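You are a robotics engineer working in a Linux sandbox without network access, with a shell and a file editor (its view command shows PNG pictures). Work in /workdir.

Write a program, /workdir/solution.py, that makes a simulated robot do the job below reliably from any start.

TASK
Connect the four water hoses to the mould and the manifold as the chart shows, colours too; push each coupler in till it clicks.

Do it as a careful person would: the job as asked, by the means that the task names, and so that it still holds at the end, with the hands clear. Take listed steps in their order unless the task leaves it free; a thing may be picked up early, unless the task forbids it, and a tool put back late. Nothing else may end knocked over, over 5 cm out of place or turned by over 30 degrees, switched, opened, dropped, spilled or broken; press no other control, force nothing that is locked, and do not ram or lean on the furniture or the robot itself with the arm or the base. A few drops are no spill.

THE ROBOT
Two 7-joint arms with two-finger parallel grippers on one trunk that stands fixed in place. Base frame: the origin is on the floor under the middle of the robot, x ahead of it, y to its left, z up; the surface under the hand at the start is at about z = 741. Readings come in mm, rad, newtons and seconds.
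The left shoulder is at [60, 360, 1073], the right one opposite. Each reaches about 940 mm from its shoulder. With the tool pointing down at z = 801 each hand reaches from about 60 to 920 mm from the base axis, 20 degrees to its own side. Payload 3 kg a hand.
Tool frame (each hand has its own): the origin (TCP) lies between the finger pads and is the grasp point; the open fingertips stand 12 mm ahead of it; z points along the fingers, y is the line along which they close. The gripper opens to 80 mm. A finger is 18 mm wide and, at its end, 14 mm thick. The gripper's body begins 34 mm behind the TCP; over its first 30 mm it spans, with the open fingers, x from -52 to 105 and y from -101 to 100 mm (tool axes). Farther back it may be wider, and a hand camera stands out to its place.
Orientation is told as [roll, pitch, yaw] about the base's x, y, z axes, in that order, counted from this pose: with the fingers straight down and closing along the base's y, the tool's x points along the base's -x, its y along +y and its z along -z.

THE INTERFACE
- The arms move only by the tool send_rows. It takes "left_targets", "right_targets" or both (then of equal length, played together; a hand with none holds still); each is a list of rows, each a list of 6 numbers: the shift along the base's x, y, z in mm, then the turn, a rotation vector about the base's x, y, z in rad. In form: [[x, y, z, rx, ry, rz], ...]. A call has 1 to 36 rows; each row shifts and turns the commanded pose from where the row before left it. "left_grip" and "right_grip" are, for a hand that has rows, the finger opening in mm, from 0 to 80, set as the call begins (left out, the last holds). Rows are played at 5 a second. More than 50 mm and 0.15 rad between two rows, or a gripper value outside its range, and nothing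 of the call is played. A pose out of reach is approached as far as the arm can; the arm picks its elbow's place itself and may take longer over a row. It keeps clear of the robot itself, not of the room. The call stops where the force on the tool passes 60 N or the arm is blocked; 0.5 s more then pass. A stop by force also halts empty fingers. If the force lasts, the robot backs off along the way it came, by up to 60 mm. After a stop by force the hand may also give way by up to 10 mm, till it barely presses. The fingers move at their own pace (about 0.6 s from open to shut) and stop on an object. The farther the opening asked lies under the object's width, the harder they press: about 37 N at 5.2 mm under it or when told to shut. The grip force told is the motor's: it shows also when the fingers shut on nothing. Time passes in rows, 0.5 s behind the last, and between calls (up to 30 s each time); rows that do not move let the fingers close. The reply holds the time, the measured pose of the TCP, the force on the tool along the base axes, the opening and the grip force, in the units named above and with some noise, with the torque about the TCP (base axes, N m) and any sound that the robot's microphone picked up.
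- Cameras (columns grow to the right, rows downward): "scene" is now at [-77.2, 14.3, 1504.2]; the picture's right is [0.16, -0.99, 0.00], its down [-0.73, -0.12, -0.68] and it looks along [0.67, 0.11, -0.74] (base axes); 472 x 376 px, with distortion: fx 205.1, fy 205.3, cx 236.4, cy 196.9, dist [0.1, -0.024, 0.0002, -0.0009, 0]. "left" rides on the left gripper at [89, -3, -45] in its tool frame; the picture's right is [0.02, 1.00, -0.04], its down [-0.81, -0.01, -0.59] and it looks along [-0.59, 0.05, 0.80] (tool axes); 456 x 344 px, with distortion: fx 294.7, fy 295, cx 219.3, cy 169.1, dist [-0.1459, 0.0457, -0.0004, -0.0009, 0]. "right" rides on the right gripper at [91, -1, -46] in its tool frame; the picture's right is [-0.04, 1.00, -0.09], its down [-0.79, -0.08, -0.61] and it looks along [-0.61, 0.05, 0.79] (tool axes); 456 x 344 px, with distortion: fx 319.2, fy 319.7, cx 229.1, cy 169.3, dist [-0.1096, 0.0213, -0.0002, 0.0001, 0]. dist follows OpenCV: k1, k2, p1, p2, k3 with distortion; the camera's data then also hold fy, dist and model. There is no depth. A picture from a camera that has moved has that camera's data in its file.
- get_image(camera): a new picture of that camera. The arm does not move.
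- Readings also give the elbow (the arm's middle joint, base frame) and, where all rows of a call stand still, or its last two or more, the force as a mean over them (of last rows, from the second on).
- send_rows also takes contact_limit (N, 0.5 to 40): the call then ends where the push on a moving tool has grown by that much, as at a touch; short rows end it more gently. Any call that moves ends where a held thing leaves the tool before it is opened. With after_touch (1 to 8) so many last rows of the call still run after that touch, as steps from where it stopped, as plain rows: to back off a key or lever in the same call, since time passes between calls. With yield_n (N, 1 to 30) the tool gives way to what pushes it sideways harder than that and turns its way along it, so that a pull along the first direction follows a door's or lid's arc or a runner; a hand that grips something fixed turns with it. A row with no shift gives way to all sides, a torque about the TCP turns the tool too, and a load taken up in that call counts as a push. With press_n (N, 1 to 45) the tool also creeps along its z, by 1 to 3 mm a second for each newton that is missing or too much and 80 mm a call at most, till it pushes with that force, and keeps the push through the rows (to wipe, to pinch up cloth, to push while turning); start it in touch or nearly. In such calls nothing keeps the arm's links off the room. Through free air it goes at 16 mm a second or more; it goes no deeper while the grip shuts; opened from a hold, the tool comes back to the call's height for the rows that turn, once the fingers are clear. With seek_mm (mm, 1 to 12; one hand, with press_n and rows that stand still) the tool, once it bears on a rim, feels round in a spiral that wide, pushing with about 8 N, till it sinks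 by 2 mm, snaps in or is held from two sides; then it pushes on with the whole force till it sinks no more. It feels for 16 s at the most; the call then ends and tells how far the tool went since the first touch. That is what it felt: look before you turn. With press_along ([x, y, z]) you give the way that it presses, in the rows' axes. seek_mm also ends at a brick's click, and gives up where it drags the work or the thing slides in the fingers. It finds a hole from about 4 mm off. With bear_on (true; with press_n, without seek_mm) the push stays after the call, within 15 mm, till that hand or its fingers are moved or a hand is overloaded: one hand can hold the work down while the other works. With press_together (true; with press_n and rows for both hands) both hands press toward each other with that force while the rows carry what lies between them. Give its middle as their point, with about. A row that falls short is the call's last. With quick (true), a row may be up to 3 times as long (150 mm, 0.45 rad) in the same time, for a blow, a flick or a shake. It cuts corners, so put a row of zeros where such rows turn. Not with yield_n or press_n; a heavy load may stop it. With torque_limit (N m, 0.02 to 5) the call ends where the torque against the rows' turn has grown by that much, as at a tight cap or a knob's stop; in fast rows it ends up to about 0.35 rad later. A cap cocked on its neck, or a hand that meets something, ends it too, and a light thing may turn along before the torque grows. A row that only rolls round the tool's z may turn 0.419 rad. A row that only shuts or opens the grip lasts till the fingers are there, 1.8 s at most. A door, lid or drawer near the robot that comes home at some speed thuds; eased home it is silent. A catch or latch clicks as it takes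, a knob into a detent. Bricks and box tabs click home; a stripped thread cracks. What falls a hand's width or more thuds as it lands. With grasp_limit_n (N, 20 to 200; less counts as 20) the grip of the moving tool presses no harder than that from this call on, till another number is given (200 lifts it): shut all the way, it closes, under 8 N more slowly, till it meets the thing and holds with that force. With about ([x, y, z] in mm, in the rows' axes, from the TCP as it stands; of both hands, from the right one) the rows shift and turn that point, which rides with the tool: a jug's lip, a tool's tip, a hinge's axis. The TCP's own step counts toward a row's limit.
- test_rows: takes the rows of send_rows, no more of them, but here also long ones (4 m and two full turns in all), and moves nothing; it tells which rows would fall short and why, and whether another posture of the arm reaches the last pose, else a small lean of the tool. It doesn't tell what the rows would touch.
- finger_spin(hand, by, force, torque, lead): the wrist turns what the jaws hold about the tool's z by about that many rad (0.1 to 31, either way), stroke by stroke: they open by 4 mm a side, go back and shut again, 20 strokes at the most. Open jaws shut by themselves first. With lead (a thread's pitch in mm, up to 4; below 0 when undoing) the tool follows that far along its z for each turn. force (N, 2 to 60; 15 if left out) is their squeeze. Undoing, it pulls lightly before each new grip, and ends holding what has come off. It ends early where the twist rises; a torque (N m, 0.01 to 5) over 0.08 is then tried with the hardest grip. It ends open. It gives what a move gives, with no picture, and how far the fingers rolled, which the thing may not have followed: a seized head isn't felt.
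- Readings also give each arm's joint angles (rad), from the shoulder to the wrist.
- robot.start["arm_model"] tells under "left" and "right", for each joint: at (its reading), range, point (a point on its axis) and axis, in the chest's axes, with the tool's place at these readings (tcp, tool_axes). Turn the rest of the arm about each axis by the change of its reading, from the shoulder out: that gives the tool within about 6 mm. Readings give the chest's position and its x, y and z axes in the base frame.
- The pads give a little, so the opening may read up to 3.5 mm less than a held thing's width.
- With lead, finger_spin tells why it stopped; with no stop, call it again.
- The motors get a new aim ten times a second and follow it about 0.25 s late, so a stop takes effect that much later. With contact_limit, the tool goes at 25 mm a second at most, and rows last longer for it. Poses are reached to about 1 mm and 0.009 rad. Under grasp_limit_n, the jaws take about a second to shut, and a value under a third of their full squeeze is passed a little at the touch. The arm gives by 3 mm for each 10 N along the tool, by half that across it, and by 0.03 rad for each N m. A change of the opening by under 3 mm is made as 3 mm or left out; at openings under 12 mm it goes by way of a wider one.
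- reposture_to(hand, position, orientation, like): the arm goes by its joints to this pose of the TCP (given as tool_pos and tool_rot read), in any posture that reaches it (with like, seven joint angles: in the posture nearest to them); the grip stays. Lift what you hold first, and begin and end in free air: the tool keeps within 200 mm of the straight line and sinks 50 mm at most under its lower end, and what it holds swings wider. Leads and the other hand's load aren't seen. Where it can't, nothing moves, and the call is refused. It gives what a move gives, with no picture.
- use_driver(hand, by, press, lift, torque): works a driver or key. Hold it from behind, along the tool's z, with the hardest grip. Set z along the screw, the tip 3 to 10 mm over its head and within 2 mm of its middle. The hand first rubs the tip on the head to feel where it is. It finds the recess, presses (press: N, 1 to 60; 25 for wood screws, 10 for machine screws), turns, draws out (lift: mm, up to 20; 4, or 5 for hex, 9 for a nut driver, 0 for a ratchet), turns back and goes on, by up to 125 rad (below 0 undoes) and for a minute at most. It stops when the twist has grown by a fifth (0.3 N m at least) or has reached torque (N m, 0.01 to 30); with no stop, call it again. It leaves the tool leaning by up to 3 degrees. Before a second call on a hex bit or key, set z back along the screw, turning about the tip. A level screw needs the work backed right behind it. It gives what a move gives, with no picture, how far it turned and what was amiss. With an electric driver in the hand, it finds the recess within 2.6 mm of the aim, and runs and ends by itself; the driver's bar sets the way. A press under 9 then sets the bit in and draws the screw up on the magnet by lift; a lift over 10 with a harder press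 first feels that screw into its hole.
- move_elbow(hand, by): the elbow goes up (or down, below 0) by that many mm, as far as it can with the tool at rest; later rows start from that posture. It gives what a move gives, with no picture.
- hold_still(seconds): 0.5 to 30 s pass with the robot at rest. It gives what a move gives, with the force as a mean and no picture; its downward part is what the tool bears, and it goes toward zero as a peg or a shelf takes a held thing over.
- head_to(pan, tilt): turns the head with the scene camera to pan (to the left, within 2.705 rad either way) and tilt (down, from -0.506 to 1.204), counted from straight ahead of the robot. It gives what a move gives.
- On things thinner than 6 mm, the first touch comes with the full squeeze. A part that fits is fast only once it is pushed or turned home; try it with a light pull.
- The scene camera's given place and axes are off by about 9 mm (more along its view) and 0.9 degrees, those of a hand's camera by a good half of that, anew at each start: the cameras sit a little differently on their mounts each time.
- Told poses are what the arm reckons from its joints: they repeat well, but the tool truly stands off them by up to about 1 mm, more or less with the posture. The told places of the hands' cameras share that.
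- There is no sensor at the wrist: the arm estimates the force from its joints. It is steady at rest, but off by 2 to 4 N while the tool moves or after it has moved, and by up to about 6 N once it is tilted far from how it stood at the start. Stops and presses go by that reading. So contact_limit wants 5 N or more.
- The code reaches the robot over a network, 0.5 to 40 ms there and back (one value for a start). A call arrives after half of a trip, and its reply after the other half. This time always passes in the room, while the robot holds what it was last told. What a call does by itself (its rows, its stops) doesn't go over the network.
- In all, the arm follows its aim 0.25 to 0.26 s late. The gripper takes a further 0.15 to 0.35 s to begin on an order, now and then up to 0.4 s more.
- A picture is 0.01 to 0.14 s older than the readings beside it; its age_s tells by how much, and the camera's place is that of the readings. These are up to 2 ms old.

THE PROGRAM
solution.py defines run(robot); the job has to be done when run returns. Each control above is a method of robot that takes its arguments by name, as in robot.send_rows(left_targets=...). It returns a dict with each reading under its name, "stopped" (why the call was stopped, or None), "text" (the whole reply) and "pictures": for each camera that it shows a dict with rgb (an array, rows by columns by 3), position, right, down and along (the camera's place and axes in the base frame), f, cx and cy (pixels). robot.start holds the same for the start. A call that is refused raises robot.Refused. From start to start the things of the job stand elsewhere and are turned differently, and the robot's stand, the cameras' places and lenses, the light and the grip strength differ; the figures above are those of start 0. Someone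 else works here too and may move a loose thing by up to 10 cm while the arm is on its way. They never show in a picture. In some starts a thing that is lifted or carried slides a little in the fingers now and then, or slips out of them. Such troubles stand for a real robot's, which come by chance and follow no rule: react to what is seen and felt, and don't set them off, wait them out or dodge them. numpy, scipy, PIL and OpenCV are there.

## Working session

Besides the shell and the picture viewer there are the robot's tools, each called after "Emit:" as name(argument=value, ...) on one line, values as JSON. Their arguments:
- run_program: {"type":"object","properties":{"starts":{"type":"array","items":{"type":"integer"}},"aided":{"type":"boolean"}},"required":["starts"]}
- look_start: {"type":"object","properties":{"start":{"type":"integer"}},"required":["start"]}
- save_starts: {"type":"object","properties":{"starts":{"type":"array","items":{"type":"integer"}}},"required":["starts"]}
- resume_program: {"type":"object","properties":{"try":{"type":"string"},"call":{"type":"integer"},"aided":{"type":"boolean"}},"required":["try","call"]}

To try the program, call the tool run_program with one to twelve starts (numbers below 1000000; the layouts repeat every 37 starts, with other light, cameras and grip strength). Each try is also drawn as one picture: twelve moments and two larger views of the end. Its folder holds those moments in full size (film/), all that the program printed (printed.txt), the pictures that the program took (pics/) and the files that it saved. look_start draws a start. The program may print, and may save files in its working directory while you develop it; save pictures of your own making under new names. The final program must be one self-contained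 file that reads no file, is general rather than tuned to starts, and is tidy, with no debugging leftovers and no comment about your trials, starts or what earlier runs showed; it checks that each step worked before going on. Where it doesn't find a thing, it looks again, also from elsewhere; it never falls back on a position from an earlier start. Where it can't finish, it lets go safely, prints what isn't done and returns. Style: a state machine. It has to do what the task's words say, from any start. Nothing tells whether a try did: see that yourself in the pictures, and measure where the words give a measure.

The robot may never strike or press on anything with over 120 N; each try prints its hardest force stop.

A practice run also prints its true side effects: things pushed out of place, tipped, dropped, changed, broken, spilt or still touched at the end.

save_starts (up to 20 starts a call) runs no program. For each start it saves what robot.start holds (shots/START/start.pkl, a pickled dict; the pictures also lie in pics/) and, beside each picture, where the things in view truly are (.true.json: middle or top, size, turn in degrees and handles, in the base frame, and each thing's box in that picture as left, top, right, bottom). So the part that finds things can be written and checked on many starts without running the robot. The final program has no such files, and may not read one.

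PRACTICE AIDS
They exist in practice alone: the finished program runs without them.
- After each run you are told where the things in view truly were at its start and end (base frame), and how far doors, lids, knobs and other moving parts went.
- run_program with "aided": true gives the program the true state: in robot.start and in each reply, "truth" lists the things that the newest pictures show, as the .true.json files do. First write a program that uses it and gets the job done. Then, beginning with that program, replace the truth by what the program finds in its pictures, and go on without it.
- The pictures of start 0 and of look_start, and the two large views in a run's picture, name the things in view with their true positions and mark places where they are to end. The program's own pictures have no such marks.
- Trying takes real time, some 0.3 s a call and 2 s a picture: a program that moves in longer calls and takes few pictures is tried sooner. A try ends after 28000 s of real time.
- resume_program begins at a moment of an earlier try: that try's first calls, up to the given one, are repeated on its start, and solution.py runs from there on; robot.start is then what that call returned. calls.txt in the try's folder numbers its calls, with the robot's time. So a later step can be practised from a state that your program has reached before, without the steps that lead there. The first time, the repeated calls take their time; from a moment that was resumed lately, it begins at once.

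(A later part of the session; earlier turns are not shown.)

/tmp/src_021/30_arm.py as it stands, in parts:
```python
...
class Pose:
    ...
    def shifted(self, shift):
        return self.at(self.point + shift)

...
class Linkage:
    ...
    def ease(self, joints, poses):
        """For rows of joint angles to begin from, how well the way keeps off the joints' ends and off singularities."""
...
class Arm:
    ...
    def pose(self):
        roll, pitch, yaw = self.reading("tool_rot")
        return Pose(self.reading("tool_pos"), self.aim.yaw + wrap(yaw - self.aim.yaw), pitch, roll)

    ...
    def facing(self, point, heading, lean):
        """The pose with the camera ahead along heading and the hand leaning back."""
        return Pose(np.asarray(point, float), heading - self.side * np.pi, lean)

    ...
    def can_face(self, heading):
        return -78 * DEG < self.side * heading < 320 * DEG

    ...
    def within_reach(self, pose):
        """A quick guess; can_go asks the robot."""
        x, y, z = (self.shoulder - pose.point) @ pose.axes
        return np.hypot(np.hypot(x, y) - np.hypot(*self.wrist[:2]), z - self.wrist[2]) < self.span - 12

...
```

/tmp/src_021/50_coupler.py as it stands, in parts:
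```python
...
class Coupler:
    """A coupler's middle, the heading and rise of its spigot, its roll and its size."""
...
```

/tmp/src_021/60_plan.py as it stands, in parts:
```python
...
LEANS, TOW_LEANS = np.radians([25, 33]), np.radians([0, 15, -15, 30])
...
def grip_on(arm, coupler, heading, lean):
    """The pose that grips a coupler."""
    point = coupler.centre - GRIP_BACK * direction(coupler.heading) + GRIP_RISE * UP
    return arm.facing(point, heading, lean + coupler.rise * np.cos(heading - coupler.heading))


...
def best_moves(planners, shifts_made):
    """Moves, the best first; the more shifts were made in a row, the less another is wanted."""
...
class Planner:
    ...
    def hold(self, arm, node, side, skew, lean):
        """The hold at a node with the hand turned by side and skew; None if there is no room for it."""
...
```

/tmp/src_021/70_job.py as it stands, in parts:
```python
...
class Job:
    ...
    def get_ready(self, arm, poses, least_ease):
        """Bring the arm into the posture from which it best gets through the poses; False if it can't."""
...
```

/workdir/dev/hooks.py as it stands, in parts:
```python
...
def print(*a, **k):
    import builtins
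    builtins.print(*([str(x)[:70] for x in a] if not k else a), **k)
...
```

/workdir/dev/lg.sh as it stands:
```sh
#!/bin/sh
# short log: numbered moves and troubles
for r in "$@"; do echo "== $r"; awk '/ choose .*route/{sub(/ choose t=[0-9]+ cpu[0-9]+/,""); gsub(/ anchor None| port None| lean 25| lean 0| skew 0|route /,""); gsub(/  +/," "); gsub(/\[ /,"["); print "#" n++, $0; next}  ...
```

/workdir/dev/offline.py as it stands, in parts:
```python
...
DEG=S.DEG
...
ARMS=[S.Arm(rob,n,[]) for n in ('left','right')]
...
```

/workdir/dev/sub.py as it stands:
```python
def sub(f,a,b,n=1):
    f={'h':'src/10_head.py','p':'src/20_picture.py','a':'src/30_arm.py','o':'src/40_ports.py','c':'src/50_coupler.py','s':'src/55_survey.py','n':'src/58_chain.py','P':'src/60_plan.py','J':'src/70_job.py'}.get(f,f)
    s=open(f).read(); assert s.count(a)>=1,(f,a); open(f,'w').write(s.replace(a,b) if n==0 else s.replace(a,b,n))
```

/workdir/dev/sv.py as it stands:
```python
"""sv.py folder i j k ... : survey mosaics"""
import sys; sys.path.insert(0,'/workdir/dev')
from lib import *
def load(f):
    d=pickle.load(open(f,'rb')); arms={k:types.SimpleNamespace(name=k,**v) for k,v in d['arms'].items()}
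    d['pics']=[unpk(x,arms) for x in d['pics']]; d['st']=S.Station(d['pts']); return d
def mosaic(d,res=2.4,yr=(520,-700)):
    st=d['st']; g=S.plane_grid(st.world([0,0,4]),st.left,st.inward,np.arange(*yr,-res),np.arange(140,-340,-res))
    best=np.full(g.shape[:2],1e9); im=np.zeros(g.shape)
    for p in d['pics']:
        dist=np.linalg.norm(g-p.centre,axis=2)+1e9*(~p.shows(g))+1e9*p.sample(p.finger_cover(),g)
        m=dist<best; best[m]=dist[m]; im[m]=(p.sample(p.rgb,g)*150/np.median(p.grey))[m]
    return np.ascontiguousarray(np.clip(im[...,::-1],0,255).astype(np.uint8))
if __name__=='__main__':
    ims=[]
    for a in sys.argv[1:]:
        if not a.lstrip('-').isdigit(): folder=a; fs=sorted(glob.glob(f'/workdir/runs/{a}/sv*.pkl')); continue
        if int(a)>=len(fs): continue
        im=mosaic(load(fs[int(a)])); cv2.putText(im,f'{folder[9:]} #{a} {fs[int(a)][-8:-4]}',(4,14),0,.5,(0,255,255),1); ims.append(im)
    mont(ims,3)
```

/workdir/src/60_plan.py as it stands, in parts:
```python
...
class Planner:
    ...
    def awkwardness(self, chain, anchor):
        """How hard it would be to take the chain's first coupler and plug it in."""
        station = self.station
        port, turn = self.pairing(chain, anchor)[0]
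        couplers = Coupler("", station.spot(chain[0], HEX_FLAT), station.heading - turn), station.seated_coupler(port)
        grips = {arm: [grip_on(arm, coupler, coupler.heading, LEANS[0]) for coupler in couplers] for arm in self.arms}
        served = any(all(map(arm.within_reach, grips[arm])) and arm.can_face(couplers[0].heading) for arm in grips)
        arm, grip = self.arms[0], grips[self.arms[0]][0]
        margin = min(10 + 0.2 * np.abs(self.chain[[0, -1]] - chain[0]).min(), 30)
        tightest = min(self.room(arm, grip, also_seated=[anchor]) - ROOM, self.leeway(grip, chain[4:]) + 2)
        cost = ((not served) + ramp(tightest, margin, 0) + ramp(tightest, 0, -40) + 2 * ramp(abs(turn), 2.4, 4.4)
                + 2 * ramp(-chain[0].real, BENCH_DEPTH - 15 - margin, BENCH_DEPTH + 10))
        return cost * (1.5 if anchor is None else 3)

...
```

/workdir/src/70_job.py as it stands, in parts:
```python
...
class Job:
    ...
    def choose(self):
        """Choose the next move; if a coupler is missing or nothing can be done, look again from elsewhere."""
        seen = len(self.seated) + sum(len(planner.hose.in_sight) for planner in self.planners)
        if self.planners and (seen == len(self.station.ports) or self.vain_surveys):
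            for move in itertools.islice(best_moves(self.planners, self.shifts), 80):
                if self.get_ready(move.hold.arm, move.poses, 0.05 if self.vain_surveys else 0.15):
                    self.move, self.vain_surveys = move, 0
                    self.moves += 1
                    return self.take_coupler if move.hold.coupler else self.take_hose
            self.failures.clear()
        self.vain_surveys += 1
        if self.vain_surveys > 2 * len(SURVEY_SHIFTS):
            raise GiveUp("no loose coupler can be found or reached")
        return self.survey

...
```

View /workdir/v/m.png

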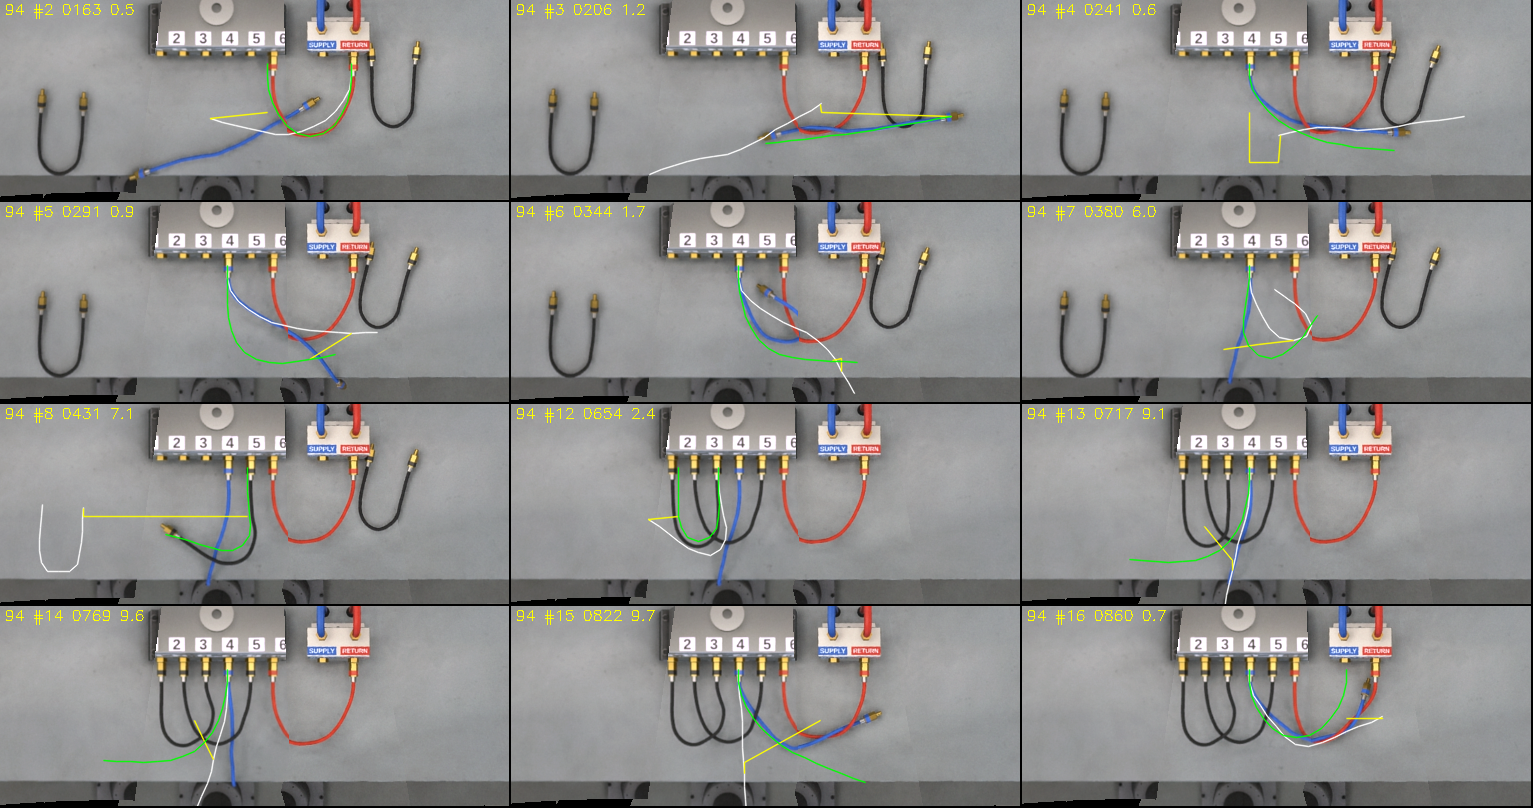

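```bash
cd /workdir && python dev/mv.py 021_start58 0 1 2 3 4 5 6 7 8 2>&1 | tail -3; dev/lg.sh 021_start58 | cut -c1-200 | head -20; cat src/58_chain.py
```

```text
== 021_start58
#0 78 left red node 14 port 5 cost 1.5 [-101 248]@65 [-130 251]@65 [-310 -220]@-0 [-130 -120]@-0
#1 124 right red node 5 anchor 5 cost 1.9 [-176 -204]@-199 [-176 -204]@-199 [-215 -190]@-228 [-244 -176]@-253
#2 163 right red node 0 anchor 5 cost 1.7 skew 25 [-139 -282]@-188 [-137 -284]@-188 [-184 -363]@-223 [-230 -442]@-254
#3 201 left red node 0 anchor 5 cost 1.4 lean -15 [-226 -439]@80 [-235 -443]@80 [-235 -413]@92 [-221 -383]@106
#4 238 left red node 0 anchor 5 cost 1.8 [-220 -389]@102 [-220 -393]@102 [-224 -373]@105 [-229 -354]@107
#5 273 left red node 0 anchor 5 cost 2.3 [-233 -357]@-70 [-231 -361]@-70 [-233 -330]@-71 [-230 -298]@-65
#6 310 left red node 0 anchor 5 cost 3.2 [-269 -334]@102 [-235 -338]@102 [-225 -340]@110 [-215 -341]@113
#7 348 left red node 0 anchor 5 cost 3.0 [-219 -348]@110 [-218 -352]@110 [-267 -371]@87 [-245 -391]@92
#8 385 left red node 2 anchor 5 cost 4.3 [-248 -335]@88 [-235 -335]@88 [-190 -320]@115 [-145 -305]@134
    call 408 heard=None F=[1.3, -0.1, 1.5] at [-145.7 -305.8   30.1] w=6.4
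#9 425 right red node 0 anchor 5 port 7 cost 0.3 [-113 -355]@-40 [-130 -357]@-40 [-130 -324]@-0 [-130 -324]@-0
#10 466 right blue node 14 port 6 cost 1.1 [-175 -328]@-100 [-175 -332]@-100 [-130 -58]@-0 [-130 -258]@-0
#11 508 left blue node 0 anchor 6 port 3 cost 0.4 [-239 53]@95 [-239 57]@95 [-130 -24]@-0 [-130 -24]@-0
#12 552 right black node 7 cost 1.3 [-75 -413]@-96 [-130 -413]@-96 [-130 40]@-135 [-120 40]@-135 [-120 40]@-135 [-208 128]@-135 [-245 165]@-135
#13 596 right black node 0 port 4 cost 0.5 [-166 11]@-48 [-163 8]@-48 [-250 28]@-24 [-130 -72]@-0
#14 639 left black node 0 anchor 4 port 1 cost 0.4 [-158 95]@65 [-156 99]@65 [-130 72]@-0 [-130 72]@-0
#15 685 left black node 7 cost 1.2 [-173 215]@100 [-173 215]@100 [-130 280]@180 [-120 280]@180 [-120 280]@180 [-120 157]@180 [-120 105]@180
#16 728 left black node 0 port 2 cost 0.5 [-85 275]@95 [-130 279]@95 [-130 24]@-0 [-130 24]@-0
#17 771 left black node 0 anchor 2 port 0 cost 0.4 [-177 211]@72 [-176 215]@72 [-130 120]@0 [-130 120]@0
# ---------------------------------------------------------------- how a hose follows the hand
# A hose is taken as a springy chain seen from above: a row of nodes x + iy in the
# station's frame, the first and the last of them its couplers.

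NODES, MIDDLE, ENDS, LEG_STEPS = 15, 7, [0, 14], 16
BENDING, COUPLER_DRAG, HELD_DRAG = 1e7, 390.0, 1e6      # counted in the drag of 1 mm of hose on the bench
KEPT_BEND = {"black": 2.3, "blue": 0.7, "red": 0.7}     # the bend that a hose tends to, against the one it lies in


def link_angles(chains):
    return np.unwrap(np.angle(np.diff(chains)))


def relaxed_angles(chains, colour):
    """The links' angles, from the first on, where nothing strains the hose: it has a set bend in its middle."""
    angles = link_angles(chains)
    bend = np.clip(KEPT_BEND[colour] * (angles[..., -1:] - angles[..., :1]), -np.pi, np.pi)
    return bend * ndtr(np.linspace(-3.6, 3.6, NODES - 1))


def stepped(corners):
    """Rows of values at the corners of ways, as steps by rows."""
    return np.concatenate([np.linspace(start, end, LEG_STEPS + 1)[1:] for start, end in zip(corners.T, corners.T[1:])])


def slide(chains, colour, aims):
    """The chains at first and after each step; aims has each step's places of the held nodes, NaN for the others."""
    lengths, angles, relaxed = np.abs(np.diff(chains)), link_angles(chains), relaxed_angles(chains, colour)
    bends = np.diff(np.eye(NODES + 1)[2:], axis=0)
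    spring = BENDING / lengths.mean() * bends.T @ bends
    held = ~np.isnan(aims[0])
    drag = np.where(held, HELD_DRAG, np.r_[COUPLER_DRAG, [lengths.mean()] * (NODES - 2), COUPLER_DRAG])

    history, slip = [chains], np.ones(chains.shape)
    slope = np.empty((len(chains), NODES, NODES + 1), complex)
    slope[..., :2] = 1, 1j
    for aim in aims:
        rest = np.where(held, aim, chains)
        for _ in range(4):
            slope[..., 2:] = np.tri(NODES, NODES - 1, -1) * (1j * np.diff(chains))[:, None]
            pull = (slope.conj() * (drag / np.maximum(slip, 0.3))[..., None]).swapaxes(1, 2)
            load = (pull @ (chains - rest)[..., None]).real + ((angles - relaxed) @ spring[2:])[..., None]
            change = np.linalg.solve((pull @ slope).real + spring, -load)[..., 0]
            change /= np.maximum(np.abs(change[:, 2:]).max(1, keepdims=True) / 0.3, 1)
            angles = angles + change[:, 2:]
            chains = np.cumsum(np.c_[chains[:, 0] + change[:, :2] @ [1, 1j], lengths * np.exp(1j * angles)], axis=1)
            slip = np.abs(chains - rest)
        history.append(chains)
    return np.array(history)
```

View /workdir/v/m.png

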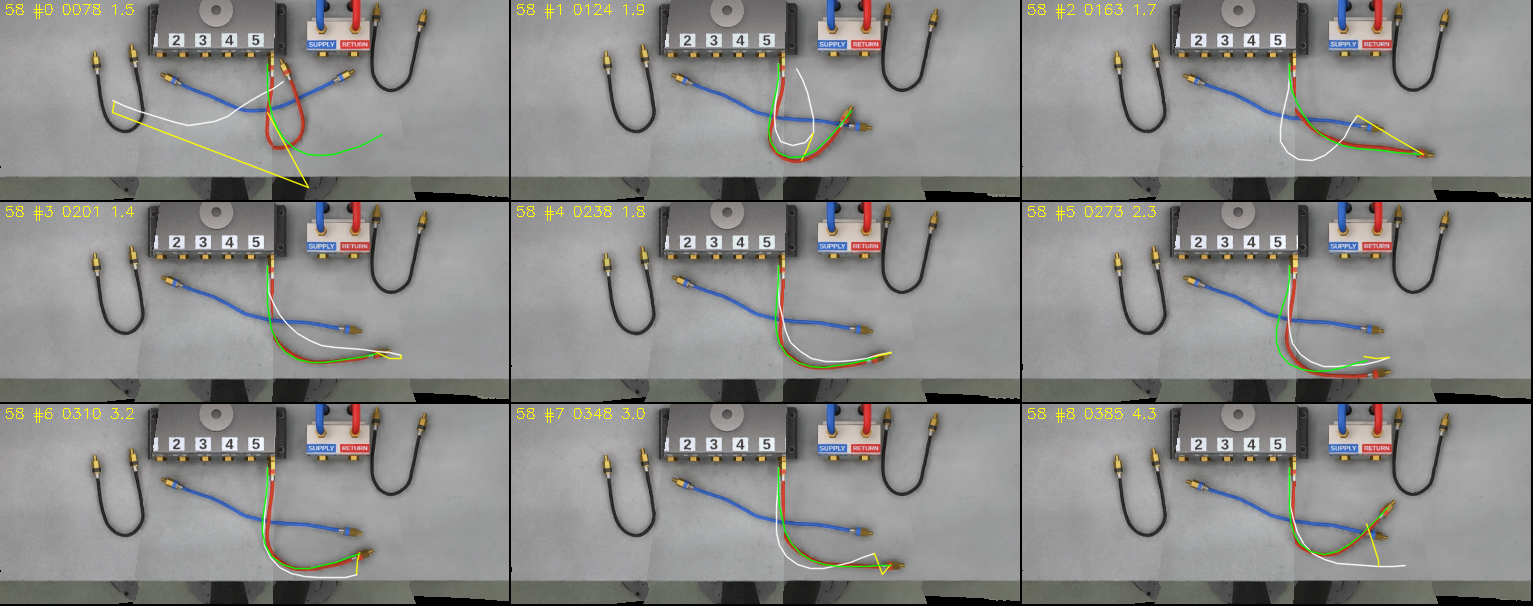

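```bash
cd /workdir && awk '/^(16[0-9]|19[0-9]|2[0-9][0-9]|3[0-9][0-9]) survey/{f=1} f' runs/021_start58/log.txt | cut -c1-150 | awk 'NR<=90' | uniq -c | head -70; cat src/30_arm.py
```

```text
      1 225 survey t=401 cpu2 5:1.1/0.99
      4     ease -1.16 0.06 -0.05 -0.05
      1     ease -1.16 0.06 -0.05 -0.07
      1     ease -1.16 0.06 -0.05 -0.05
      1     ease 0.02 0.03 0.07 0.14
      1     ease -0.09 -0.09 -0.01 0.03
      1     ease 0.02 0.03 0.07 0.14
      1     ease -0.38 -0.26 -0.26 -0.03
      1     ease 0.02 0.28 0.38 0.25
      1 238 choose t=412 cpu2 left red node 0 anchor 5 port None cost 1.8 lean 0 skew 0 route [-220 -389]@102 [-220 -393]@102 [-224 -373]@105 [-229 -354]@107
      1     fit red[-219.1 -393.2    8.5] h-78.0 r0.0 ro0 s1.000 -> red[-219.1 -389.9    8.3] h-75.8 r-0.5 ro-0 s1.000 q0.88
      1 241 take_coupler t=429 cpu0 w 18.9
      1 260 survey t=462 cpu2 5:1.0/0.99
      1     ease -1.97 0.03 -7.55 -0.07
      2     ease -2.19 0.03 -7.55 -0.07
      1     ease -1.80 0.03 -7.55 -0.07
      2     ease -2.51 0.03 -7.55 -0.07
      2     ease -0.00 0.01 0.06 0.12
      1     ease -0.00 -0.00 0.06 0.12
      1     ease -3.24 0.03 -7.55 -0.07
      1     ease -1.90 0.03 -7.55 -0.07
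      1     ease -2.99 0.03 -7.55 -0.07
      1     ease -0.26 0.37 0.47 -0.26
      1 273 choose t=474 cpu2 left red node 0 anchor 5 port None cost 2.3 lean 25 skew 0 route [-233 -357]@-70 [-231 -361]@-70 [-233 -330]@-71 [-230 -298]@-65
      1     fit red[-231.5 -359.     8.5] h-70.5 r0.0 ro0 s1.000 -> red[-229.9 -359.1    8.6] h-73.0 r-2.4 ro-0 s1.000 q0.94
      1 276 take_coupler t=493 cpu0 w 19.1
      1 297 survey t=525 cpu2 5:1.1/0.99
      7     ease -0.02 -0.00 -0.10 -0.08
      1     ease -0.12 -0.11 -0.06 -0.00
      1     ease -0.02 -0.00 -0.10 -0.08
      1     ease -0.12 -0.11 -0.06 -0.00
      4     ease -0.02 -0.00 -0.10 -0.08
      1     ease -0.12 -0.11 -0.06 -0.00
      3     ease -0.49 -0.35 -0.07 -0.04
      1     ease 0.00 0.26 0.42 0.33
      1 310 choose t=563 cpu54 left red node 0 anchor 5 port None cost 3.2 lean 0 skew 0 route [-269 -334]@102 [-235 -338]@102 [-225 -340]@110 [-215 -341]@113
      1     fit red[-267.1 -340.2    8.5] h-78.0 r0.0 ro0 s1.000 -> red[-266.4 -336.9    8.3] h-81.4 r-0.6 ro-0 s1.001 q0.88
      1 313 take_coupler t=583 cpu0 w 18.9
      1 335 survey t=616 cpu2 5:1.0/0.99
      1     ease -0.94 0.08 -0.30 -0.03
      2     ease -0.94 0.08 -0.33 -0.04
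      2     ease -0.94 0.08 -0.28 -0.03
      1     ease -0.94 0.08 -0.72 -0.06
      2     ease -0.34 -0.01 -0.08 -0.13
      1     ease -0.94 -0.02 -0.09 -0.16
      1     ease -0.46 -0.33 -0.12 -0.03
      1     ease -0.03 0.24 0.42 0.29
      1 348 choose t=652 cpu46 left red node 0 anchor 5 port None cost 3.0 lean 0 skew 0 route [-219 -348]@110 [-218 -352]@110 [-267 -371]@87 [-245 -391]@92
      1     fit red[-214.3 -354.1    8.5] h-70.5 r0.0 ro0 s1.000 -> red[-216.9 -350.4    8.4] h-67.7 r-0.8 ro-0 s1.001 q0.88
      1 351 take_coupler t=672 cpu0 w 18.9
      1 372 survey t=706 cpu2 5:1.2/0.99
      1     ease -123.24 0.01 -0.34 -0.09
      2     ease -32.80 0.01 -0.43 -0.09
      1     ease -35.76 0.01 -0.56 -0.10
      1     ease -89.05 0.01 -0.28 -0.09
      1     ease -46.97 0.01 -0.28 -0.09
      1     ease -9.66 -0.01 -0.28 -0.14
      1     ease -6.62 -0.00 -0.30 -0.13
      1     ease -9.65 -0.00 -0.28 -0.13
      1     ease 0.01 0.27 0.41 0.27
      1     test: left hand would fall short: row 12 (row 12: the arm would meet the other arm; short by 4.0 mm and 0.0 rad; another posture of the arm reache
      1     ease -0.34 -0.22 -0.06 -0.01
      1     ease 0.01 0.27 0.41 0.27
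      1     test: left hand would fall short: row 12 (row 12: the arm would meet the other arm; short by 4.0 mm and 0.0 rad; another posture of the arm reache
      1     ease -1.38 -2.38 -2.34 0.01
      1     ease -0.08 -0.07 -0.02 0.03
      1     ease -1.14 0.01 -0.10 -0.09
      2     ease -0.08 -0.07 -0.02 0.03
# ---------------------------------------------------------------- arms

PARK = np.array([470.0, 540.0, 1130.0])     # of the left hand; the right one's is opposite
PARK_POSTURES = np.array([[-2.38, 0.68, 2.18, 2.25, -0.55, 1.36, 0.05],       # elbow out,
                          [-2.18, 0.88, 2.10, 2.22, -0.73, 1.49, 0.20],       # far out,
                          [-0.61, -0.35, 0.17, 2.28, 0.06, 1.20, -0.47],      # up
                          [-1.42, -0.56, 0.86, 2.26, 0.43, 1.29, -0.77]])     # and in


@dataclass
class Pose:
    """A place of the TCP with the tool's yaw (not wrapped) and pitch."""
    point: np.ndarray
    yaw: float
    pitch: float
    roll: float = 0.0

    @property
    def axes(self):
        return Rotation.from_euler("xyz", [self.roll, self.pitch, self.yaw]).as_matrix() @ TOOL_DOWN

    @property
    def vector(self):
        return np.r_[self.point, self.yaw, self.pitch, self.roll]

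    def at(self, point):
        return Pose(np.asarray(point, float), self.yaw, self.pitch, self.roll)

    def shifted(self, shift):
        return self.at(self.point + shift)

    def row_to(self, other):
        return np.r_[other.point - self.point, Rotation.from_matrix(other.axes @ self.axes.T).as_rotvec()]


def poses_along(poses, step, turn):
    """The way through the poses, cut into pieces of at most step mm and turn rad."""
    way = [poses[0]]
    for start, end in zip(poses, poses[1:]):
        change = end.vector - start.vector
        count = int(np.ceil(max(np.linalg.norm(change[:3]) / step, np.abs(change[3:]).sum() / turn, 1)))
        way += [Pose(v[:3], *v[3:]) for v in np.linspace(start.vector, end.vector, count + 1)[1:]]
    return way


def rows_through(poses, step, turn):
    way = poses_along(poses, step, turn)
    return [start.row_to(end).tolist() for start, end in zip(way, way[1:])]


def box_shell(xs, ys, zs):
    """Points on the faces of a box, about 10 mm apart."""
    points = box_corners(*(np.linspace(low, high, int((high - low) // 10) + 2) for low, high in (xs, ys, zs)))
    return points[np.any((points == points.min(0)) | (points == points.max(0)), axis=1)]


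class Linkage:
    """An arm's joints, to foresee how they will turn as the tool moves."""

    def __init__(self, start, name):
        model = {key: np.array(start["arm_model"][name][key], float)
                 for key in ("at", "range", "point", "axis", "tcp", "tool_axes")}
        chest, chest_axes = np.array(start["chest position"]), np.array(start["chest axes"])
        self.zero, self.ends = model["at"], model["range"].T
        self.points, self.axes = chest + model["point"] @ chest_axes, model["axis"] @ chest_axes
        self.tcp = chest + model["tcp"] @ chest_axes
        self.tool = Rotation.from_matrix((model["tool_axes"] @ chest_axes).T)

    def slack(self, joints):
        """How far the joints are from their ends."""
        return np.minimum(joints - self.ends[0], self.ends[1] - joints).min(-1)

    def step_toward(self, joints, pose):
        """For rows of joint angles, the least change that brings the tool to a pose nearby."""
        turn, shift, points, axes = Rotation.identity(len(joints)), 0.0, [], []
        for point, axis, angles in zip(self.points, self.axes, (joints - self.zero).T):
            points.append(turn.apply(point) + shift)
            axes.append(turn.apply(axis))
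            turn = turn * Rotation.from_rotvec(np.outer(angles, axis))
            shift = points[-1] - turn.apply(point)
        tcp = turn.apply(self.tcp) + shift
        rates = np.dstack([np.cross(axes, tcp - points) / 1000, axes]).transpose(1, 2, 0)
        miss = np.c_[(pose.point - tcp) / 1000, (Rotation.from_matrix(pose.axes) * (turn * self.tool).inv()).as_rotvec()]
        return (np.linalg.pinv(rates) @ miss[..., None])[..., 0]

    def ease(self, joints, poses):
        """For rows of joint angles to begin from, how well the way keeps off the joints' ends and off singularities."""
        ease = np.inf
        for pose in poses_along(poses, 12, 0.06):
            change = self.step_toward(joints, pose)
            joints = joints + change
            ease = np.minimum(ease, np.minimum(self.slack(joints), 0.6 - 2 * np.abs(change).max(1)))
            if ease.max() < 0:
                break
        return ease


class Arm:
    """One arm with its gripper and camera."""

    REST = [[0.0] * 6]

    def __init__(self, robot, name, sounds):
        self.robot, self.name, self.sounds = robot, name, sounds
        self.side = 1 if name == "left" else -1
        self.reply = robot.start
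        self.aim = Pose(np.zeros(3), 0.0, 0.0)
        self.aim = self.pose
        self.park = Pose(PARK * [1, self.side, 1], 0.0, 0.0)
        self.mount_error = np.zeros(6)
        first = Picture(robot.start["pictures"][name], self)
        self.camera_axes = first.told_axes @ self.aim.axes
        self.camera_place = (first.told_centre - self.aim.point) @ self.aim.axes
        self.body = np.concatenate([box_shell((-22, 22), (-101, 101), (-95, -34)),
                                    box_shell((-52, -25), (-16, 16), (-80, -43)),
                                    box_shell((22, 80), (-16, 16), (-70, -61)),
                                    self.camera_place + box_shell((-15, 15), (-2, 24), (-29, -3)) @ self.camera_axes])

        self.linkage = Linkage(robot.start, name)
        self.shoulder, elbow, wrist = self.linkage.points[[0, 3, 4]]
        self.span = np.linalg.norm(elbow - self.shoulder) + np.linalg.norm(wrist - elbow)
        self.wrist = (wrist - self.linkage.tcp) @ self.aim.axes

    def reading(self, what):
        return np.array(self.reply[f"{self.name}_{what}"], float)

    @property
    def pose(self):
        roll, pitch, yaw = self.reading("tool_rot")
        return Pose(self.reading("tool_pos"), self.aim.yaw + wrap(yaw - self.aim.yaw), pitch, roll)

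    @property
    def width(self):
        return float(self.reading("width"))

    @property
    def force(self):
        return self.reading("force")

    def facing(self, point, heading, lean):
        """The pose with the camera ahead along heading and the hand leaning back."""
        return Pose(np.asarray(point, float), heading - self.side * np.pi, lean)

    def heading(self, pose):
        return pose.yaw + self.side * np.pi

    def can_face(self, heading):
        return -78 * DEG < self.side * heading < 320 * DEG

    def outline(self, pose, opening):
        """Points on the hand's surface."""
        gap = opening / 2
        fingers = np.r_[box_corners((-9, 9), np.linspace(-gap - 14, gap + 14, 8), (0, 12)),
                        box_corners((-11, 11), np.linspace(-gap - 26, gap + 26, 9), (-22, -10))]
        return pose.point + np.r_[self.body, fingers] @ pose.axes.T

    def within_reach(self, pose):
        """A quick guess; can_go asks the robot."""
        x, y, z = (self.shoulder - pose.point) @ pose.axes
        return np.hypot(np.hypot(x, y) - np.hypot(*self.wrist[:2]), z - self.wrist[2]) < self.span - 12

    def _take(self, reply):
        self.reply = reply
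        self.sounds += re.findall("snap|pop", str(reply.get("heard", "")))

    def play(self, rows, grip=None, **options):
        """Send rows; False if the robot stopped them."""
        if grip is not None:
            options[f"{self.name}_grip"] = float(grip)
        for first in range(0, len(rows), 36):
            self._take(self.robot.send_rows(**{f"{self.name}_targets": rows[first:first + 36]}, **options))
            if self.reply["stopped"]:
                return False
        return True

    def go(self, *poses, step=35.0, turn=0.14, **options):
        """Move through the poses; True if the tool has arrived at the last."""
        for pose in poses:
            rows = rows_through([self.pose, pose], step, turn)
            free = self.play(rows, **options)
            self.aim = Pose(pose.point, (self.aim.yaw + pose.yaw) / 2, pose.pitch)
            miss = self.pose.row_to(pose)
            if not free or np.linalg.norm(miss[:3]) > 6 or np.linalg.norm(miss[3:]) > 0.05:
                self.aim = self.pose
                return False
            self.aim = pose
        return True

    def must_go(self, *poses, **options):
        if not self.go(*poses, **options):
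            raise Setback(f"the {self.name} hand did not arrive ({self.reply['stopped'] or 'fell short'})")

    @property
    def is_cramped(self):
        return self.linkage.slack(self.reading("joint angles")) < 0.05

    def take_posture(self, joints):
        """Go to the park pose by the joints."""
        self._take(self.robot.reposture_to(hand=self.name, position=self.park.point.tolist(),
                                           orientation=[0.0, 0.0, 0.0], like=joints.tolist()))
        self.aim = self.park

    def trim(self, tolerance=0.5):
        """Take out what is left between the tool's pose and its aim."""
        for _ in range(4):
            miss = self.pose.row_to(self.aim)
            if np.linalg.norm(miss[:3]) < tolerance and np.linalg.norm(miss[3:]) < 0.012:
                break
            self.play([(0.8 * miss).tolist()] + self.REST)

    def can_go(self, *poses):
        path = [self.aim, *poses]
        rows = next(r for r in (rows_through(path, 80.0 * k, 0.3 * k) for k in range(1, 12)) if len(r) <= 36)
        try:
            return "fall short" not in self.robot.test_rows(**{f"{self.name}_targets": rows})["text"]
        except self.robot.Refused:
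            return False

        self.play(self.REST * 5, grip=opening)
        return self.width

    def look(self):
        self.play(self.REST)
        return Picture(self.robot.get_image(camera=self.name)["pictures"][self.name], self)
```

```bash
cd /workdir && cat dev/why.py dev/hs.py | head -90
```

```text
"""why.py folder i ... : what the planner makes of survey i"""
import sys; sys.path.insert(0,'/workdir/dev')
from offline import *
def setup(folder,i):
    d=load(sorted(glob.glob(f'/workdir/runs/{folder}/sv*.pkl'))[i])
    J=S.Job.__new__(S.Job); J.station=d['st']; J.circuit=CIRCUIT; J.seated=d['seated']; J.arms=ARMS; J.failures=d['failures']; J.chance=np.random.default_rng(0)
    return d,J,J.plan_for(S.Bench(d['pics'],d['st'],d['seated']))
def show(m):
    st=m.planner.station
    return f"{m.cost:.1f} {m.hold.arm.name[0].upper()} {m.planner.hose.colour} n{m.hold.node} port {m.port} lean {m.grasp.pitch/DEG:.0f} open {m.hold.opening:.0f} "+' '.join(f"{st.flat(p.point).real:.0f},{st.flat(p.point).imag:.0f}@{(m.hold.arm.heading(p)-st.heading)/DEG:.0f}" for p in m.route)
def ease(m): a=m.hold.arm; return a.linkage.ease(S.PARK_POSTURES,[a.park,*m.poses]).max()
if __name__=='__main__':
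    ims=[]
    for a in sys.argv[1:]:
        if not a.lstrip('-').isdigit(): folder=a; continue
        d,J,Ps=setup(folder,int(a)); print('==',folder,a,d['seated']); im=mosaic(d)
        for P in Ps: cline(im,P.chain,(255,255,255))
        P=min(Ps,key=S.Planner.place_in_line)
        print(P.hose.colour,P.hose.anchor,'len %.0f'%S.length_of(P.hose.path),'holds',[(h.arm.name[0],h.node) for h in P.holds(P.seen_ends,S.LEANS,[0],[0])],sorted({h.node for h in P.holds([*P.seen_ends,*range(2,13)],S.TOW_LEANS,S.SKEWS)}))
        for name,ms in (('plug',list(P.plugs())),('relay',P.relayings(.4))):
            ms.sort(key=lambda m:m.cost); print(' ',name,len(ms))
            for m in ms[:1]: print('    raw',show(m),P.is_passable(m))
            for m in S.itertools.islice(S.ranked(ms),3): print('    ok ',show(m),'ease %.2f'%ease(m))
        for k,m in enumerate(S.itertools.islice(S.best_moves(Ps,0),80)):
            if ease(m)>=.15:
                print('  chosen',k,show(m)); cline(im,np.array([d['st'].flat(p.point) for p in m.route]),(0,255,255)); cline(im,predict(m.planner,m),(0,255,0)); break
        cv2.putText(im,f'{folder[9:]} #{a}',(4,14),0,.5,(0,255,255),1); ims.append(im)
    mont(ims,3)
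"""helpers: hoses of a survey, drawing"""
import sys; sys.path.insert(0,'/workdir/dev')
from sv import *
CIRCUIT=[('black',0,2),('black',1,4),('blue',3,6),('red',5,7)]
MATES={a:b for _,*p in CIRCUIT for a,b in (p,p[::-1])}
def hoses_of(d):
    bm=S.Bench(d['pics'],d['st'],d['seated']); out=[]
    for col in S.COLOURS:
        ports=[p for l in CIRCUIT if l[0]==col for p in l[1:] if p not in d['seated']]
        anchors=[MATES[p] for p in ports if MATES[p] in d['seated']]
        out+=list(bm.loose_hoses(col,anchors,(len(ports)-len(anchors))//2))
    return bm,out
def px(xy,res=2.4): 
    xy=np.atleast_2d(xy); return np.c_[(520-xy[:,1])/res,(140-xy[:,0])/res].round().astype(np.int32)
def line(im,xy,col,t=1): cv2.polylines(im,[px(xy)],False,col,t,cv2.LINE_AA)
def cline(im,z,col,t=1): line(im,np.c_[z.real,z.imag],col,t)
def initial():
    for f in sorted(glob.glob('/workdir/runs/010_*')+glob.glob('/workdir/runs/009_*')):
        try: d=data(f)
        except Exception: continue
        d['pics']=d['survey']; d['st']=S.Station(d['pts']); d['seated']={}; d['name']=f.split('_start')[1]; yield d
def hoisted(ch,node,goal,turn):
    sh=np.cumsum(np.r_[0,np.abs(np.diff(ch))*np.exp(1j*S.relaxed_angles(ch,'black'))]); sh-=sh[node]
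    return goal+sh*np.exp(1j*(turn+np.angle((ch[node+1]-ch[node-1])/(sh[node+1]-sh[node-1]))))
```

```bash
cd /workdir && cat > dev/near.py <<'E'
import sys; sys.path.insert(0,'/workdir/dev')
from offline import *
from multiprocessing import Pool
L,R=ARMS
print(R.linkage.ends.round(2), R.wrist.round(), R.span.round())
def one(a):
    x,y,h=a; out=[]
    c=S.Coupler('',np.array([x,y,749.5]),h*DEG)
    for arm in (R,L):
        best=-1
        for hh in (h,h+360*arm.side):
            if not arm.can_face(hh*DEG): continue
            g=S.grip_on(arm,c,hh*DEG,S.LEANS[0])
            if not arm.within_reach(g): continue
            end=arm.facing([max(x,440),y,840],(hh-h)*DEG,S.LEANS[0])
            if not arm.can_face((hh-h)*DEG): continue
            best=max(best,arm.linkage.ease(S.PARK_POSTURES,[arm.park,g.shifted(200*S.UP),g,g.shifted(90*S.UP),end]).max())
        out.append(max(best,-.9))
    return out
if __name__=='__main__':
  with Pool(4) as p:
    for h in (-130,-100,-80,-50,0,50,75):
        print('heading',h)
        ys=range(-560,41,100)
        for x in (310,360,410,460):
            print('  ',x,' '.join(f"{y}:{r:5.2f}/{l:5.2f}" for y,(r,l) in zip(ys,p.map(one,[(x,y,h) for y in ys]))))
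E
nproc; time python dev/near.py
```

```text
2
[[-2.86 -1.73 -2.86  0.1  -2.86 -0.58 -3.65]
 [ 2.86  1.73  2.86  3.04  2.86  3.12  2.08]] [  85.  -23. -207.] 719.0
heading -130
   310 -560: 0.21/-0.90 -460: 0.12/-0.90 -360: 0.13/-0.90 -260: 0.19/-0.90 -160: 0.35/-0.90 -60: 0.43/-0.90 40: 0.47/-0.90
   360 -560: 0.30/-0.90 -460: 0.19/-0.90 -360: 0.19/-0.90 -260: 0.26/-0.90 -160: 0.38/-0.90 -60: 0.50/-0.90 40: 0.50/-0.90
   410 -560: 0.36/-0.90 -460: 0.25/-0.90 -360: 0.23/-0.90 -260: 0.29/-0.90 -160: 0.41/-0.90 -60: 0.52/-0.90 40: 0.51/-0.90
   460 -560: 0.40/-0.90 -460: 0.33/-0.90 -360: 0.33/-0.90 -260: 0.37/-0.90 -160: 0.46/-0.90 -60: 0.52/-0.90 40: 0.51/-0.90
heading -100
   310 -560: 0.09/-0.90 -460: 0.02/-0.90 -360: 0.05/-0.90 -260: 0.14/-0.90 -160: 0.31/-0.90 -60: 0.43/-0.90 40: 0.46/-0.90
   360 -560: 0.23/-0.90 -460: 0.16/-0.90 -360: 0.16/-0.90 -260: 0.23/-0.90 -160: 0.37/-0.90 -60: 0.48/-0.90 40: 0.50/-0.90
   410 -560: 0.34/-0.90 -460: 0.26/-0.90 -360: 0.23/-0.90 -260: 0.29/-0.90 -160: 0.40/-0.90 -60: 0.52/-0.90 40: 0.52/-0.90
   460 -560: 0.41/-0.90 -460: 0.36/-0.90 -360: 0.33/-0.90 -260: 0.37/-0.90 -160: 0.46/-0.90 -60: 0.53/-0.90 40: 0.52/-0.90
heading -80
   310 -560: 0.01/-0.90 -460:-0.01/-0.90 -360:-0.01/-0.90 -260: 0.08/-0.90 -160: 0.26/-0.90 -60: 0.43/-0.90 40: 0.46/-0.90
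   360 -560: 0.16/-0.90 -460: 0.08/-0.90 -360: 0.12/-0.90 -260: 0.22/-0.90 -160: 0.35/-0.90 -60: 0.46/-0.90 40: 0.51/-0.90
   410 -560: 0.30/-0.90 -460: 0.23/-0.90 -360: 0.20/-0.90 -260: 0.27/-0.90 -160: 0.40/-0.90 -60: 0.51/-0.90 40: 0.52/-0.90
   460 -560: 0.40/-0.90 -460: 0.35/-0.90 -360: 0.33/-0.90 -260: 0.36/-0.90 -160: 0.46/-0.90 -60: 0.52/-0.90 40: 0.52/-0.90
heading -50
   310 -560:-0.01/-0.90 -460:-0.02/-0.90 -360:-0.01/ 0.46 -260:-0.01/ 0.49 -160: 0.17/ 0.46 -60: 0.38/ 0.34 40: 0.45/ 0.17
   360 -560: 0.08/-0.90 -460:-0.02/-0.90 -360:-0.00/ 0.48 -260: 0.11/ 0.49 -160: 0.29/ 0.49 -60: 0.41/ 0.41 40: 0.48/ 0.26
   410 -560: 0.22/-0.90 -460: 0.13/-0.90 -360: 0.14/ 0.48 -260: 0.24/ 0.47 -160: 0.39/ 0.47 -60: 0.49/ 0.47 40: 0.51/ 0.36
   460 -560: 0.36/-0.90 -460: 0.28/-0.90 -360: 0.28/ 0.42 -260: 0.33/ 0.45 -160: 0.46/ 0.45 -60: 0.51/ 0.45 40: 0.52/ 0.43
heading 0
   310 -560:-0.00/-0.90 -460:-0.02/-0.90 -360:-0.01/ 0.51 -260:-0.01/ 0.52 -160: 0.01/ 0.47 -60: 0.25/ 0.38 40: 0.36/ 0.29
   360 -560: 0.10/-0.90 -460:-0.01/-0.90 -360:-0.01/ 0.47 -260:-0.00/ 0.51 -160: 0.12/ 0.49 -60: 0.34/ 0.47 40: 0.46/ 0.37
   410 -560: 0.24/-0.90 -460: 0.10/-0.90 -360: 0.04/ 0.41 -260: 0.10/ 0.52 -160: 0.24/ 0.51 -60: 0.43/ 0.51 40: 0.51/ 0.46
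   460 -560: 0.31/-0.90 -460: 0.25/-0.90 -360: 0.20/-0.90 -260: 0.25/ 0.53 -160: 0.37/ 0.52 -60: 0.52/ 0.52 40: 0.53/ 0.52
heading 50
   310 -560:-0.00/-0.90 -460:-0.01/-0.90 -360:-0.01/-0.90 -260:-0.00/ 0.48 -160:-0.00/ 0.48 -60: 0.14/ 0.45 40: 0.31/ 0.41
   360 -560:-0.01/-0.90 -460:-0.04/-0.90 -360:-0.00/-0.90 -260:-0.00/ 0.50 -160: 0.08/ 0.50 -60: 0.23/ 0.49 40: 0.39/ 0.45
   410 -560:-0.01/-0.90 -460:-0.00/-0.90 -360: 0.13/-0.90 -260: 0.12/ 0.49 -160: 0.20/ 0.51 -60: 0.33/ 0.51 40: 0.46/ 0.50
   460 -560:-0.05/-0.90 -460: 0.06/-0.90 -360: 0.23/-0.90 -260: 0.26/ 0.45 -160: 0.32/ 0.52 -60: 0.42/ 0.52 40: 0.44/ 0.51
heading 75
   310 -560:-0.00/-0.90 -460:-0.00/-0.90 -360:-0.01/-0.90 -260:-0.01/ 0.46 -160:-0.01/ 0.49 -60: 0.12/ 0.45 40: 0.27/ 0.42
   360 -560:-0.02/-0.90 -460:-0.00/-0.90 -360:-0.01/-0.90 -260:-0.00/ 0.44 -160: 0.09/ 0.50 -60: 0.21/ 0.51 40: 0.35/ 0.46
   410 -560:-0.03/-0.90 -460:-0.00/-0.90 -360:-0.03/-0.90 -260: 0.14/ 0.39 -160: 0.21/ 0.51 -60: 0.30/ 0.52 40: 0.41/ 0.51
   460 -560:-0.02/-0.90 -460:-0.00/-0.90 -360:-0.03/-0.90 -260: 0.12/-0.90 -160: 0.32/ 0.50 -60: 0.40/ 0.52 40: 0.40/ 0.52
real	0m5.668s
user	0m10.043s
sys	0m0.184s
```

```bash
cd /workdir && cat > dev/near2.py <<'E'
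import sys; sys.path.insert(0,'/workdir/dev')
from offline import *
L,R=ARMS
rng=np.random.default_rng(0); rows=[]
for i in range(700):
    arm=(L,R)[i%2]; x=rng.uniform(300,520); y=arm.side*rng.uniform(100,560); h=rng.uniform(-75,140)*arm.side
    c=S.Coupler('',np.array([x,y,749.5]),h*DEG); g=S.grip_on(arm,c,h*DEG,S.LEANS[0])
    end=arm.facing([max(x,450),y*.6,840],0,S.LEANS[0])
    e=arm.linkage.ease(S.PARK_POSTURES,[arm.park,g.shifted(200*S.UP),g,g.shifted(90*S.UP),end]).max()
    a,b,z=(arm.shoulder-g.point)@g.axes
    rows.append((np.hypot(np.hypot(a,b)-np.hypot(*arm.wrist[:2]),z-arm.wrist[2]),e,h*arm.side))
r=np.array(rows)
for lo in range(120,400,20):
    s=(r[:,0]>=lo)&(r[:,0]<lo+20); print(lo,s.sum(),'ok15 %.2f ok05 %.2f'%((r[s,1]>.15).mean(),(r[s,1]>.05).mean()), ' h>-45: %.2f'%(r[s&(r[:,2]>-45),1]>.15).mean())
E
python dev/near2.py 2>&1 | grep -v Warn
```

```text
  s=(r[:,0]>=lo)&(r[:,0]<lo+20); print(lo,s.sum(),'ok15 %.2f ok05 %.2f'%((r[s,1]>.15).mean(),(r[s,1]>.05).mean()), ' h>-45: %.2f'%(r[s&(r[:,2]>-45),1]>.15).mean())
  ret = ret.dtype.type(ret / rcount)
120 0 ok15 nan ok05 nan  h>-45: nan
140 0 ok15 nan ok05 nan  h>-45: nan
160 6 ok15 0.00 ok05 0.00  h>-45: 0.00
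180 40 ok15 0.00 ok05 0.00  h>-45: 0.00
200 52 ok15 0.00 ok05 0.00  h>-45: 0.00
220 65 ok15 0.00 ok05 0.23  h>-45: 0.00
240 58 ok15 0.07 ok05 0.76  h>-45: 0.09
260 76 ok15 0.55 ok05 0.84  h>-45: 0.63
280 68 ok15 0.82 ok05 0.90  h>-45: 0.93
300 81 ok15 0.85 ok05 0.86  h>-45: 0.97
320 80 ok15 0.97 ok05 0.99  h>-45: 1.00
340 50 ok15 0.86 ok05 0.90  h>-45: 1.00
360 36 ok15 0.86 ok05 0.92  h>-45: 1.00
380 23 ok15 0.91 ok05 0.91  h>-45: 1.00
```

```bash
cd /workdir && cat > /tmp/e.py <<'E'
import sys; sys.path.insert(0,'dev')
from sub import sub
sub('a','''    def within_reach(self, pose):
        """A quick guess; can_go asks the robot."""
        x, y, z = (self.shoulder - pose.point) @ pose.axes
        return np.hypot(np.hypot(x, y) - np.hypot(*self.wrist[:2]), z - self.wrist[2]) < self.span - 12
''','''    def within_reach(self, pose, nearest=FOLDED_SPAN):
        """A quick guess; can_go asks the robot."""
        x, y, z = (self.shoulder - pose.point) @ pose.axes
        return nearest < np.hypot(np.hypot(x, y) - np.hypot(*self.wrist[:2]), z - self.wrist[2]) < self.span - 12
''')
sub('a','''

@dataclass
class Pose:''','''FOLDED_SPAN, EASY_SPAN = 230.0, 280.0       # from the shoulder to the wrist, at the least


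@dataclass
class Pose:''')
sub('P','''        served = any(all(map(arm.within_reach, grips[arm])) and arm.can_face(couplers[0].heading) for arm in grips)
''','''        served = any(all(arm.within_reach(grip, EASY_SPAN) for grip in grips[arm])
                     for arm in self.arms if arm.can_face(couplers[0].heading))
''')
sub('J','''            for move in itertools.islice(best_moves(self.planners, self.shifts), 80):
                if self.get_ready(move.hold.arm, move.poses, 0.05 if self.vain_surveys else 0.15):
''','''            least_ease = 0.05 if self.vain_surveys or self.shifts > 2 else 0.15
            for move in itertools.islice(best_moves(self.planners, self.shifts), 80):
                if self.get_ready(move.hold.arm, move.poses, least_ease):
''')
E
python /tmp/e.py && sed -n 1,14p src/30_arm.py && ./build.sh && time python dev/why.py 021_start58 2 3 021_start94 5 6 2>&1 | cut -c1-170
```

```text
# ---------------------------------------------------------------- arms

PARK = np.array([470.0, 540.0, 1130.0])     # of the left hand; the right one's is opposite
PARK_POSTURES = np.array([[-2.38, 0.68, 2.18, 2.25, -0.55, 1.36, 0.05],       # elbow out,
                          [-2.18, 0.88, 2.10, 2.22, -0.73, 1.49, 0.20],       # far out,
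                          [-0.61, -0.35, 0.17, 2.28, 0.06, 1.20, -0.47],      # up
                          [-1.42, -0.56, 0.86, 2.26, 0.43, 1.29, -0.77]])     # and in
FOLDED_SPAN, EASY_SPAN = 230.0, 280.0       # from the shoulder to the wrist, at the least


@dataclass
class Pose:
    """A place of the TCP with the tool's yaw (not wrapped) and pitch."""
    point: np.ndarray
== 021_start58 2 {5: 'red'}
red 5 len 394 holds [] [0, 2, 3, 4, 5, 6, 7, 8, 9, 11, 12]
  plug 0
  relay 370
    raw 1.5 L red n3 port None lean 0 open 29 -212,-229@133 -235,-229@133 -203,-294@113 -172,-359@107 True
    ok  1.5 L red n3 port None lean 0 open 29 -212,-229@133 -235,-229@133 -203,-294@113 -172,-359@107 ease 0.40
    ok  1.6 R red n3 port None lean 0 open 29 -212,-229@-227 -212,-229@-227 -195,-269@-236 -178,-309@-237 ease 0.24
    ok  1.7 L red n2 port None lean 0 open 29 -189,-252@-38 -235,-252@-38 -206,-292@-60 -178,-332@-56 ease 0.47
  chosen 0 1.3 L red n2 port None lean 0 open 29 -189,-252@-38 -190,-252@-38 -162,-252@-37 -134,-251@-26
== 021_start58 3 {5: 'red'}
red 5 len 395 holds [('l', 0), ('r', 0)] [0, 2, 3, 4, 5, 6, 7, 8, 11, 12]
  plug 105
    raw 0.6 R red n0 port 7 lean 25 open 29 -226,-443@-100 -226,-443@-100 -130,-324@0 -130,-324@0 False
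  relay 369
    raw 0.5 R red n0 port None lean 25 open 29 -226,-443@-280 -226,-443@-280 -205,-426@-261 -184,-409@-249 False
    ok  0.9 L red n0 port None lean -15 open 29 -226,-439@80 -226,-443@80 -196,-419@104 -166,-396@120 ease 0.30
    ok  1.1 L red n0 port None lean -15 open 29 -226,-439@80 -226,-443@80 -186,-424@107 -145,-405@123 ease 0.30
    ok  1.4 L red n2 port None lean 0 open 29 -217,-381@84 -217,-381@84 -206,-356@98 -196,-332@109 ease 0.41
  chosen 0 0.8 L red n0 port None lean -15 open 29 -226,-439@80 -226,-443@80 -208,-427@98 -169,-412@115
== 021_start94 5 {7: 'red', 5: 'red', 3: 'blue'}
blue 3 len 392 holds [] [2, 3, 8, 9, 10, 11, 12]
  plug 0
  relay 354
    raw 1.3 L blue n2 port None lean 30 open 29 -173,-323@269 -173,-323@269 -199,-292@278 -208,-261@283 True
    ok  1.3 L blue n2 port None lean 30 open 29 -173,-323@269 -173,-323@269 -199,-292@278 -208,-261@283 ease 0.12
    ok  1.3 L blue n2 port None lean 30 open 29 -173,-323@269 -173,-323@269 -206,-295@275 -238,-266@272 ease 0.12
    ok  1.4 R blue n3 port None lean 0 open 29 -171,-290@-118 -171,-290@-118 -198,-268@-88 -224,-245@-91 ease 0.51
  chosen 0 0.9 R blue n2 port None lean 0 open 29 -173,-323@-271 -173,-323@-271 -205,-272@-258 -238,-221@-257
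== 021_start94 6 {7: 'red', 5: 'red', 3: 'blue'}
blue 3 len 388 holds [] [2, 3, 4, 8, 9, 10, 11, 12]
  plug 0
  relay 340
    raw 0.9 L blue n2 port None lean 0 open 29 -265,-273@30 -235,-273@30 -236,-255@87 -238,-237@93 True
    ok  0.9 L blue n2 port None lean 0 open 29 -265,-273@30 -235,-273@30 -236,-255@87 -238,-237@93 ease 0.46
    ok  1.2 L blue n2 port None lean 0 open 29 -265,-273@210 -235,-273@210 -232,-272@260 -228,-270@262 ease 0.05
    ok  2.4 L blue n3 port None lean 0 open 29 -238,-258@34 -235,-258@34 -236,-211@83 -230,-164@96 ease 0.46
  chosen 0 0.9 R blue n2 port None lean 0 open 29 -265,-273@-150 -235,-273@-150 -232,-261@-95 -229,-249@-89
real	0m17.900s
user	0m17.654s
sys	0m0.531s
```

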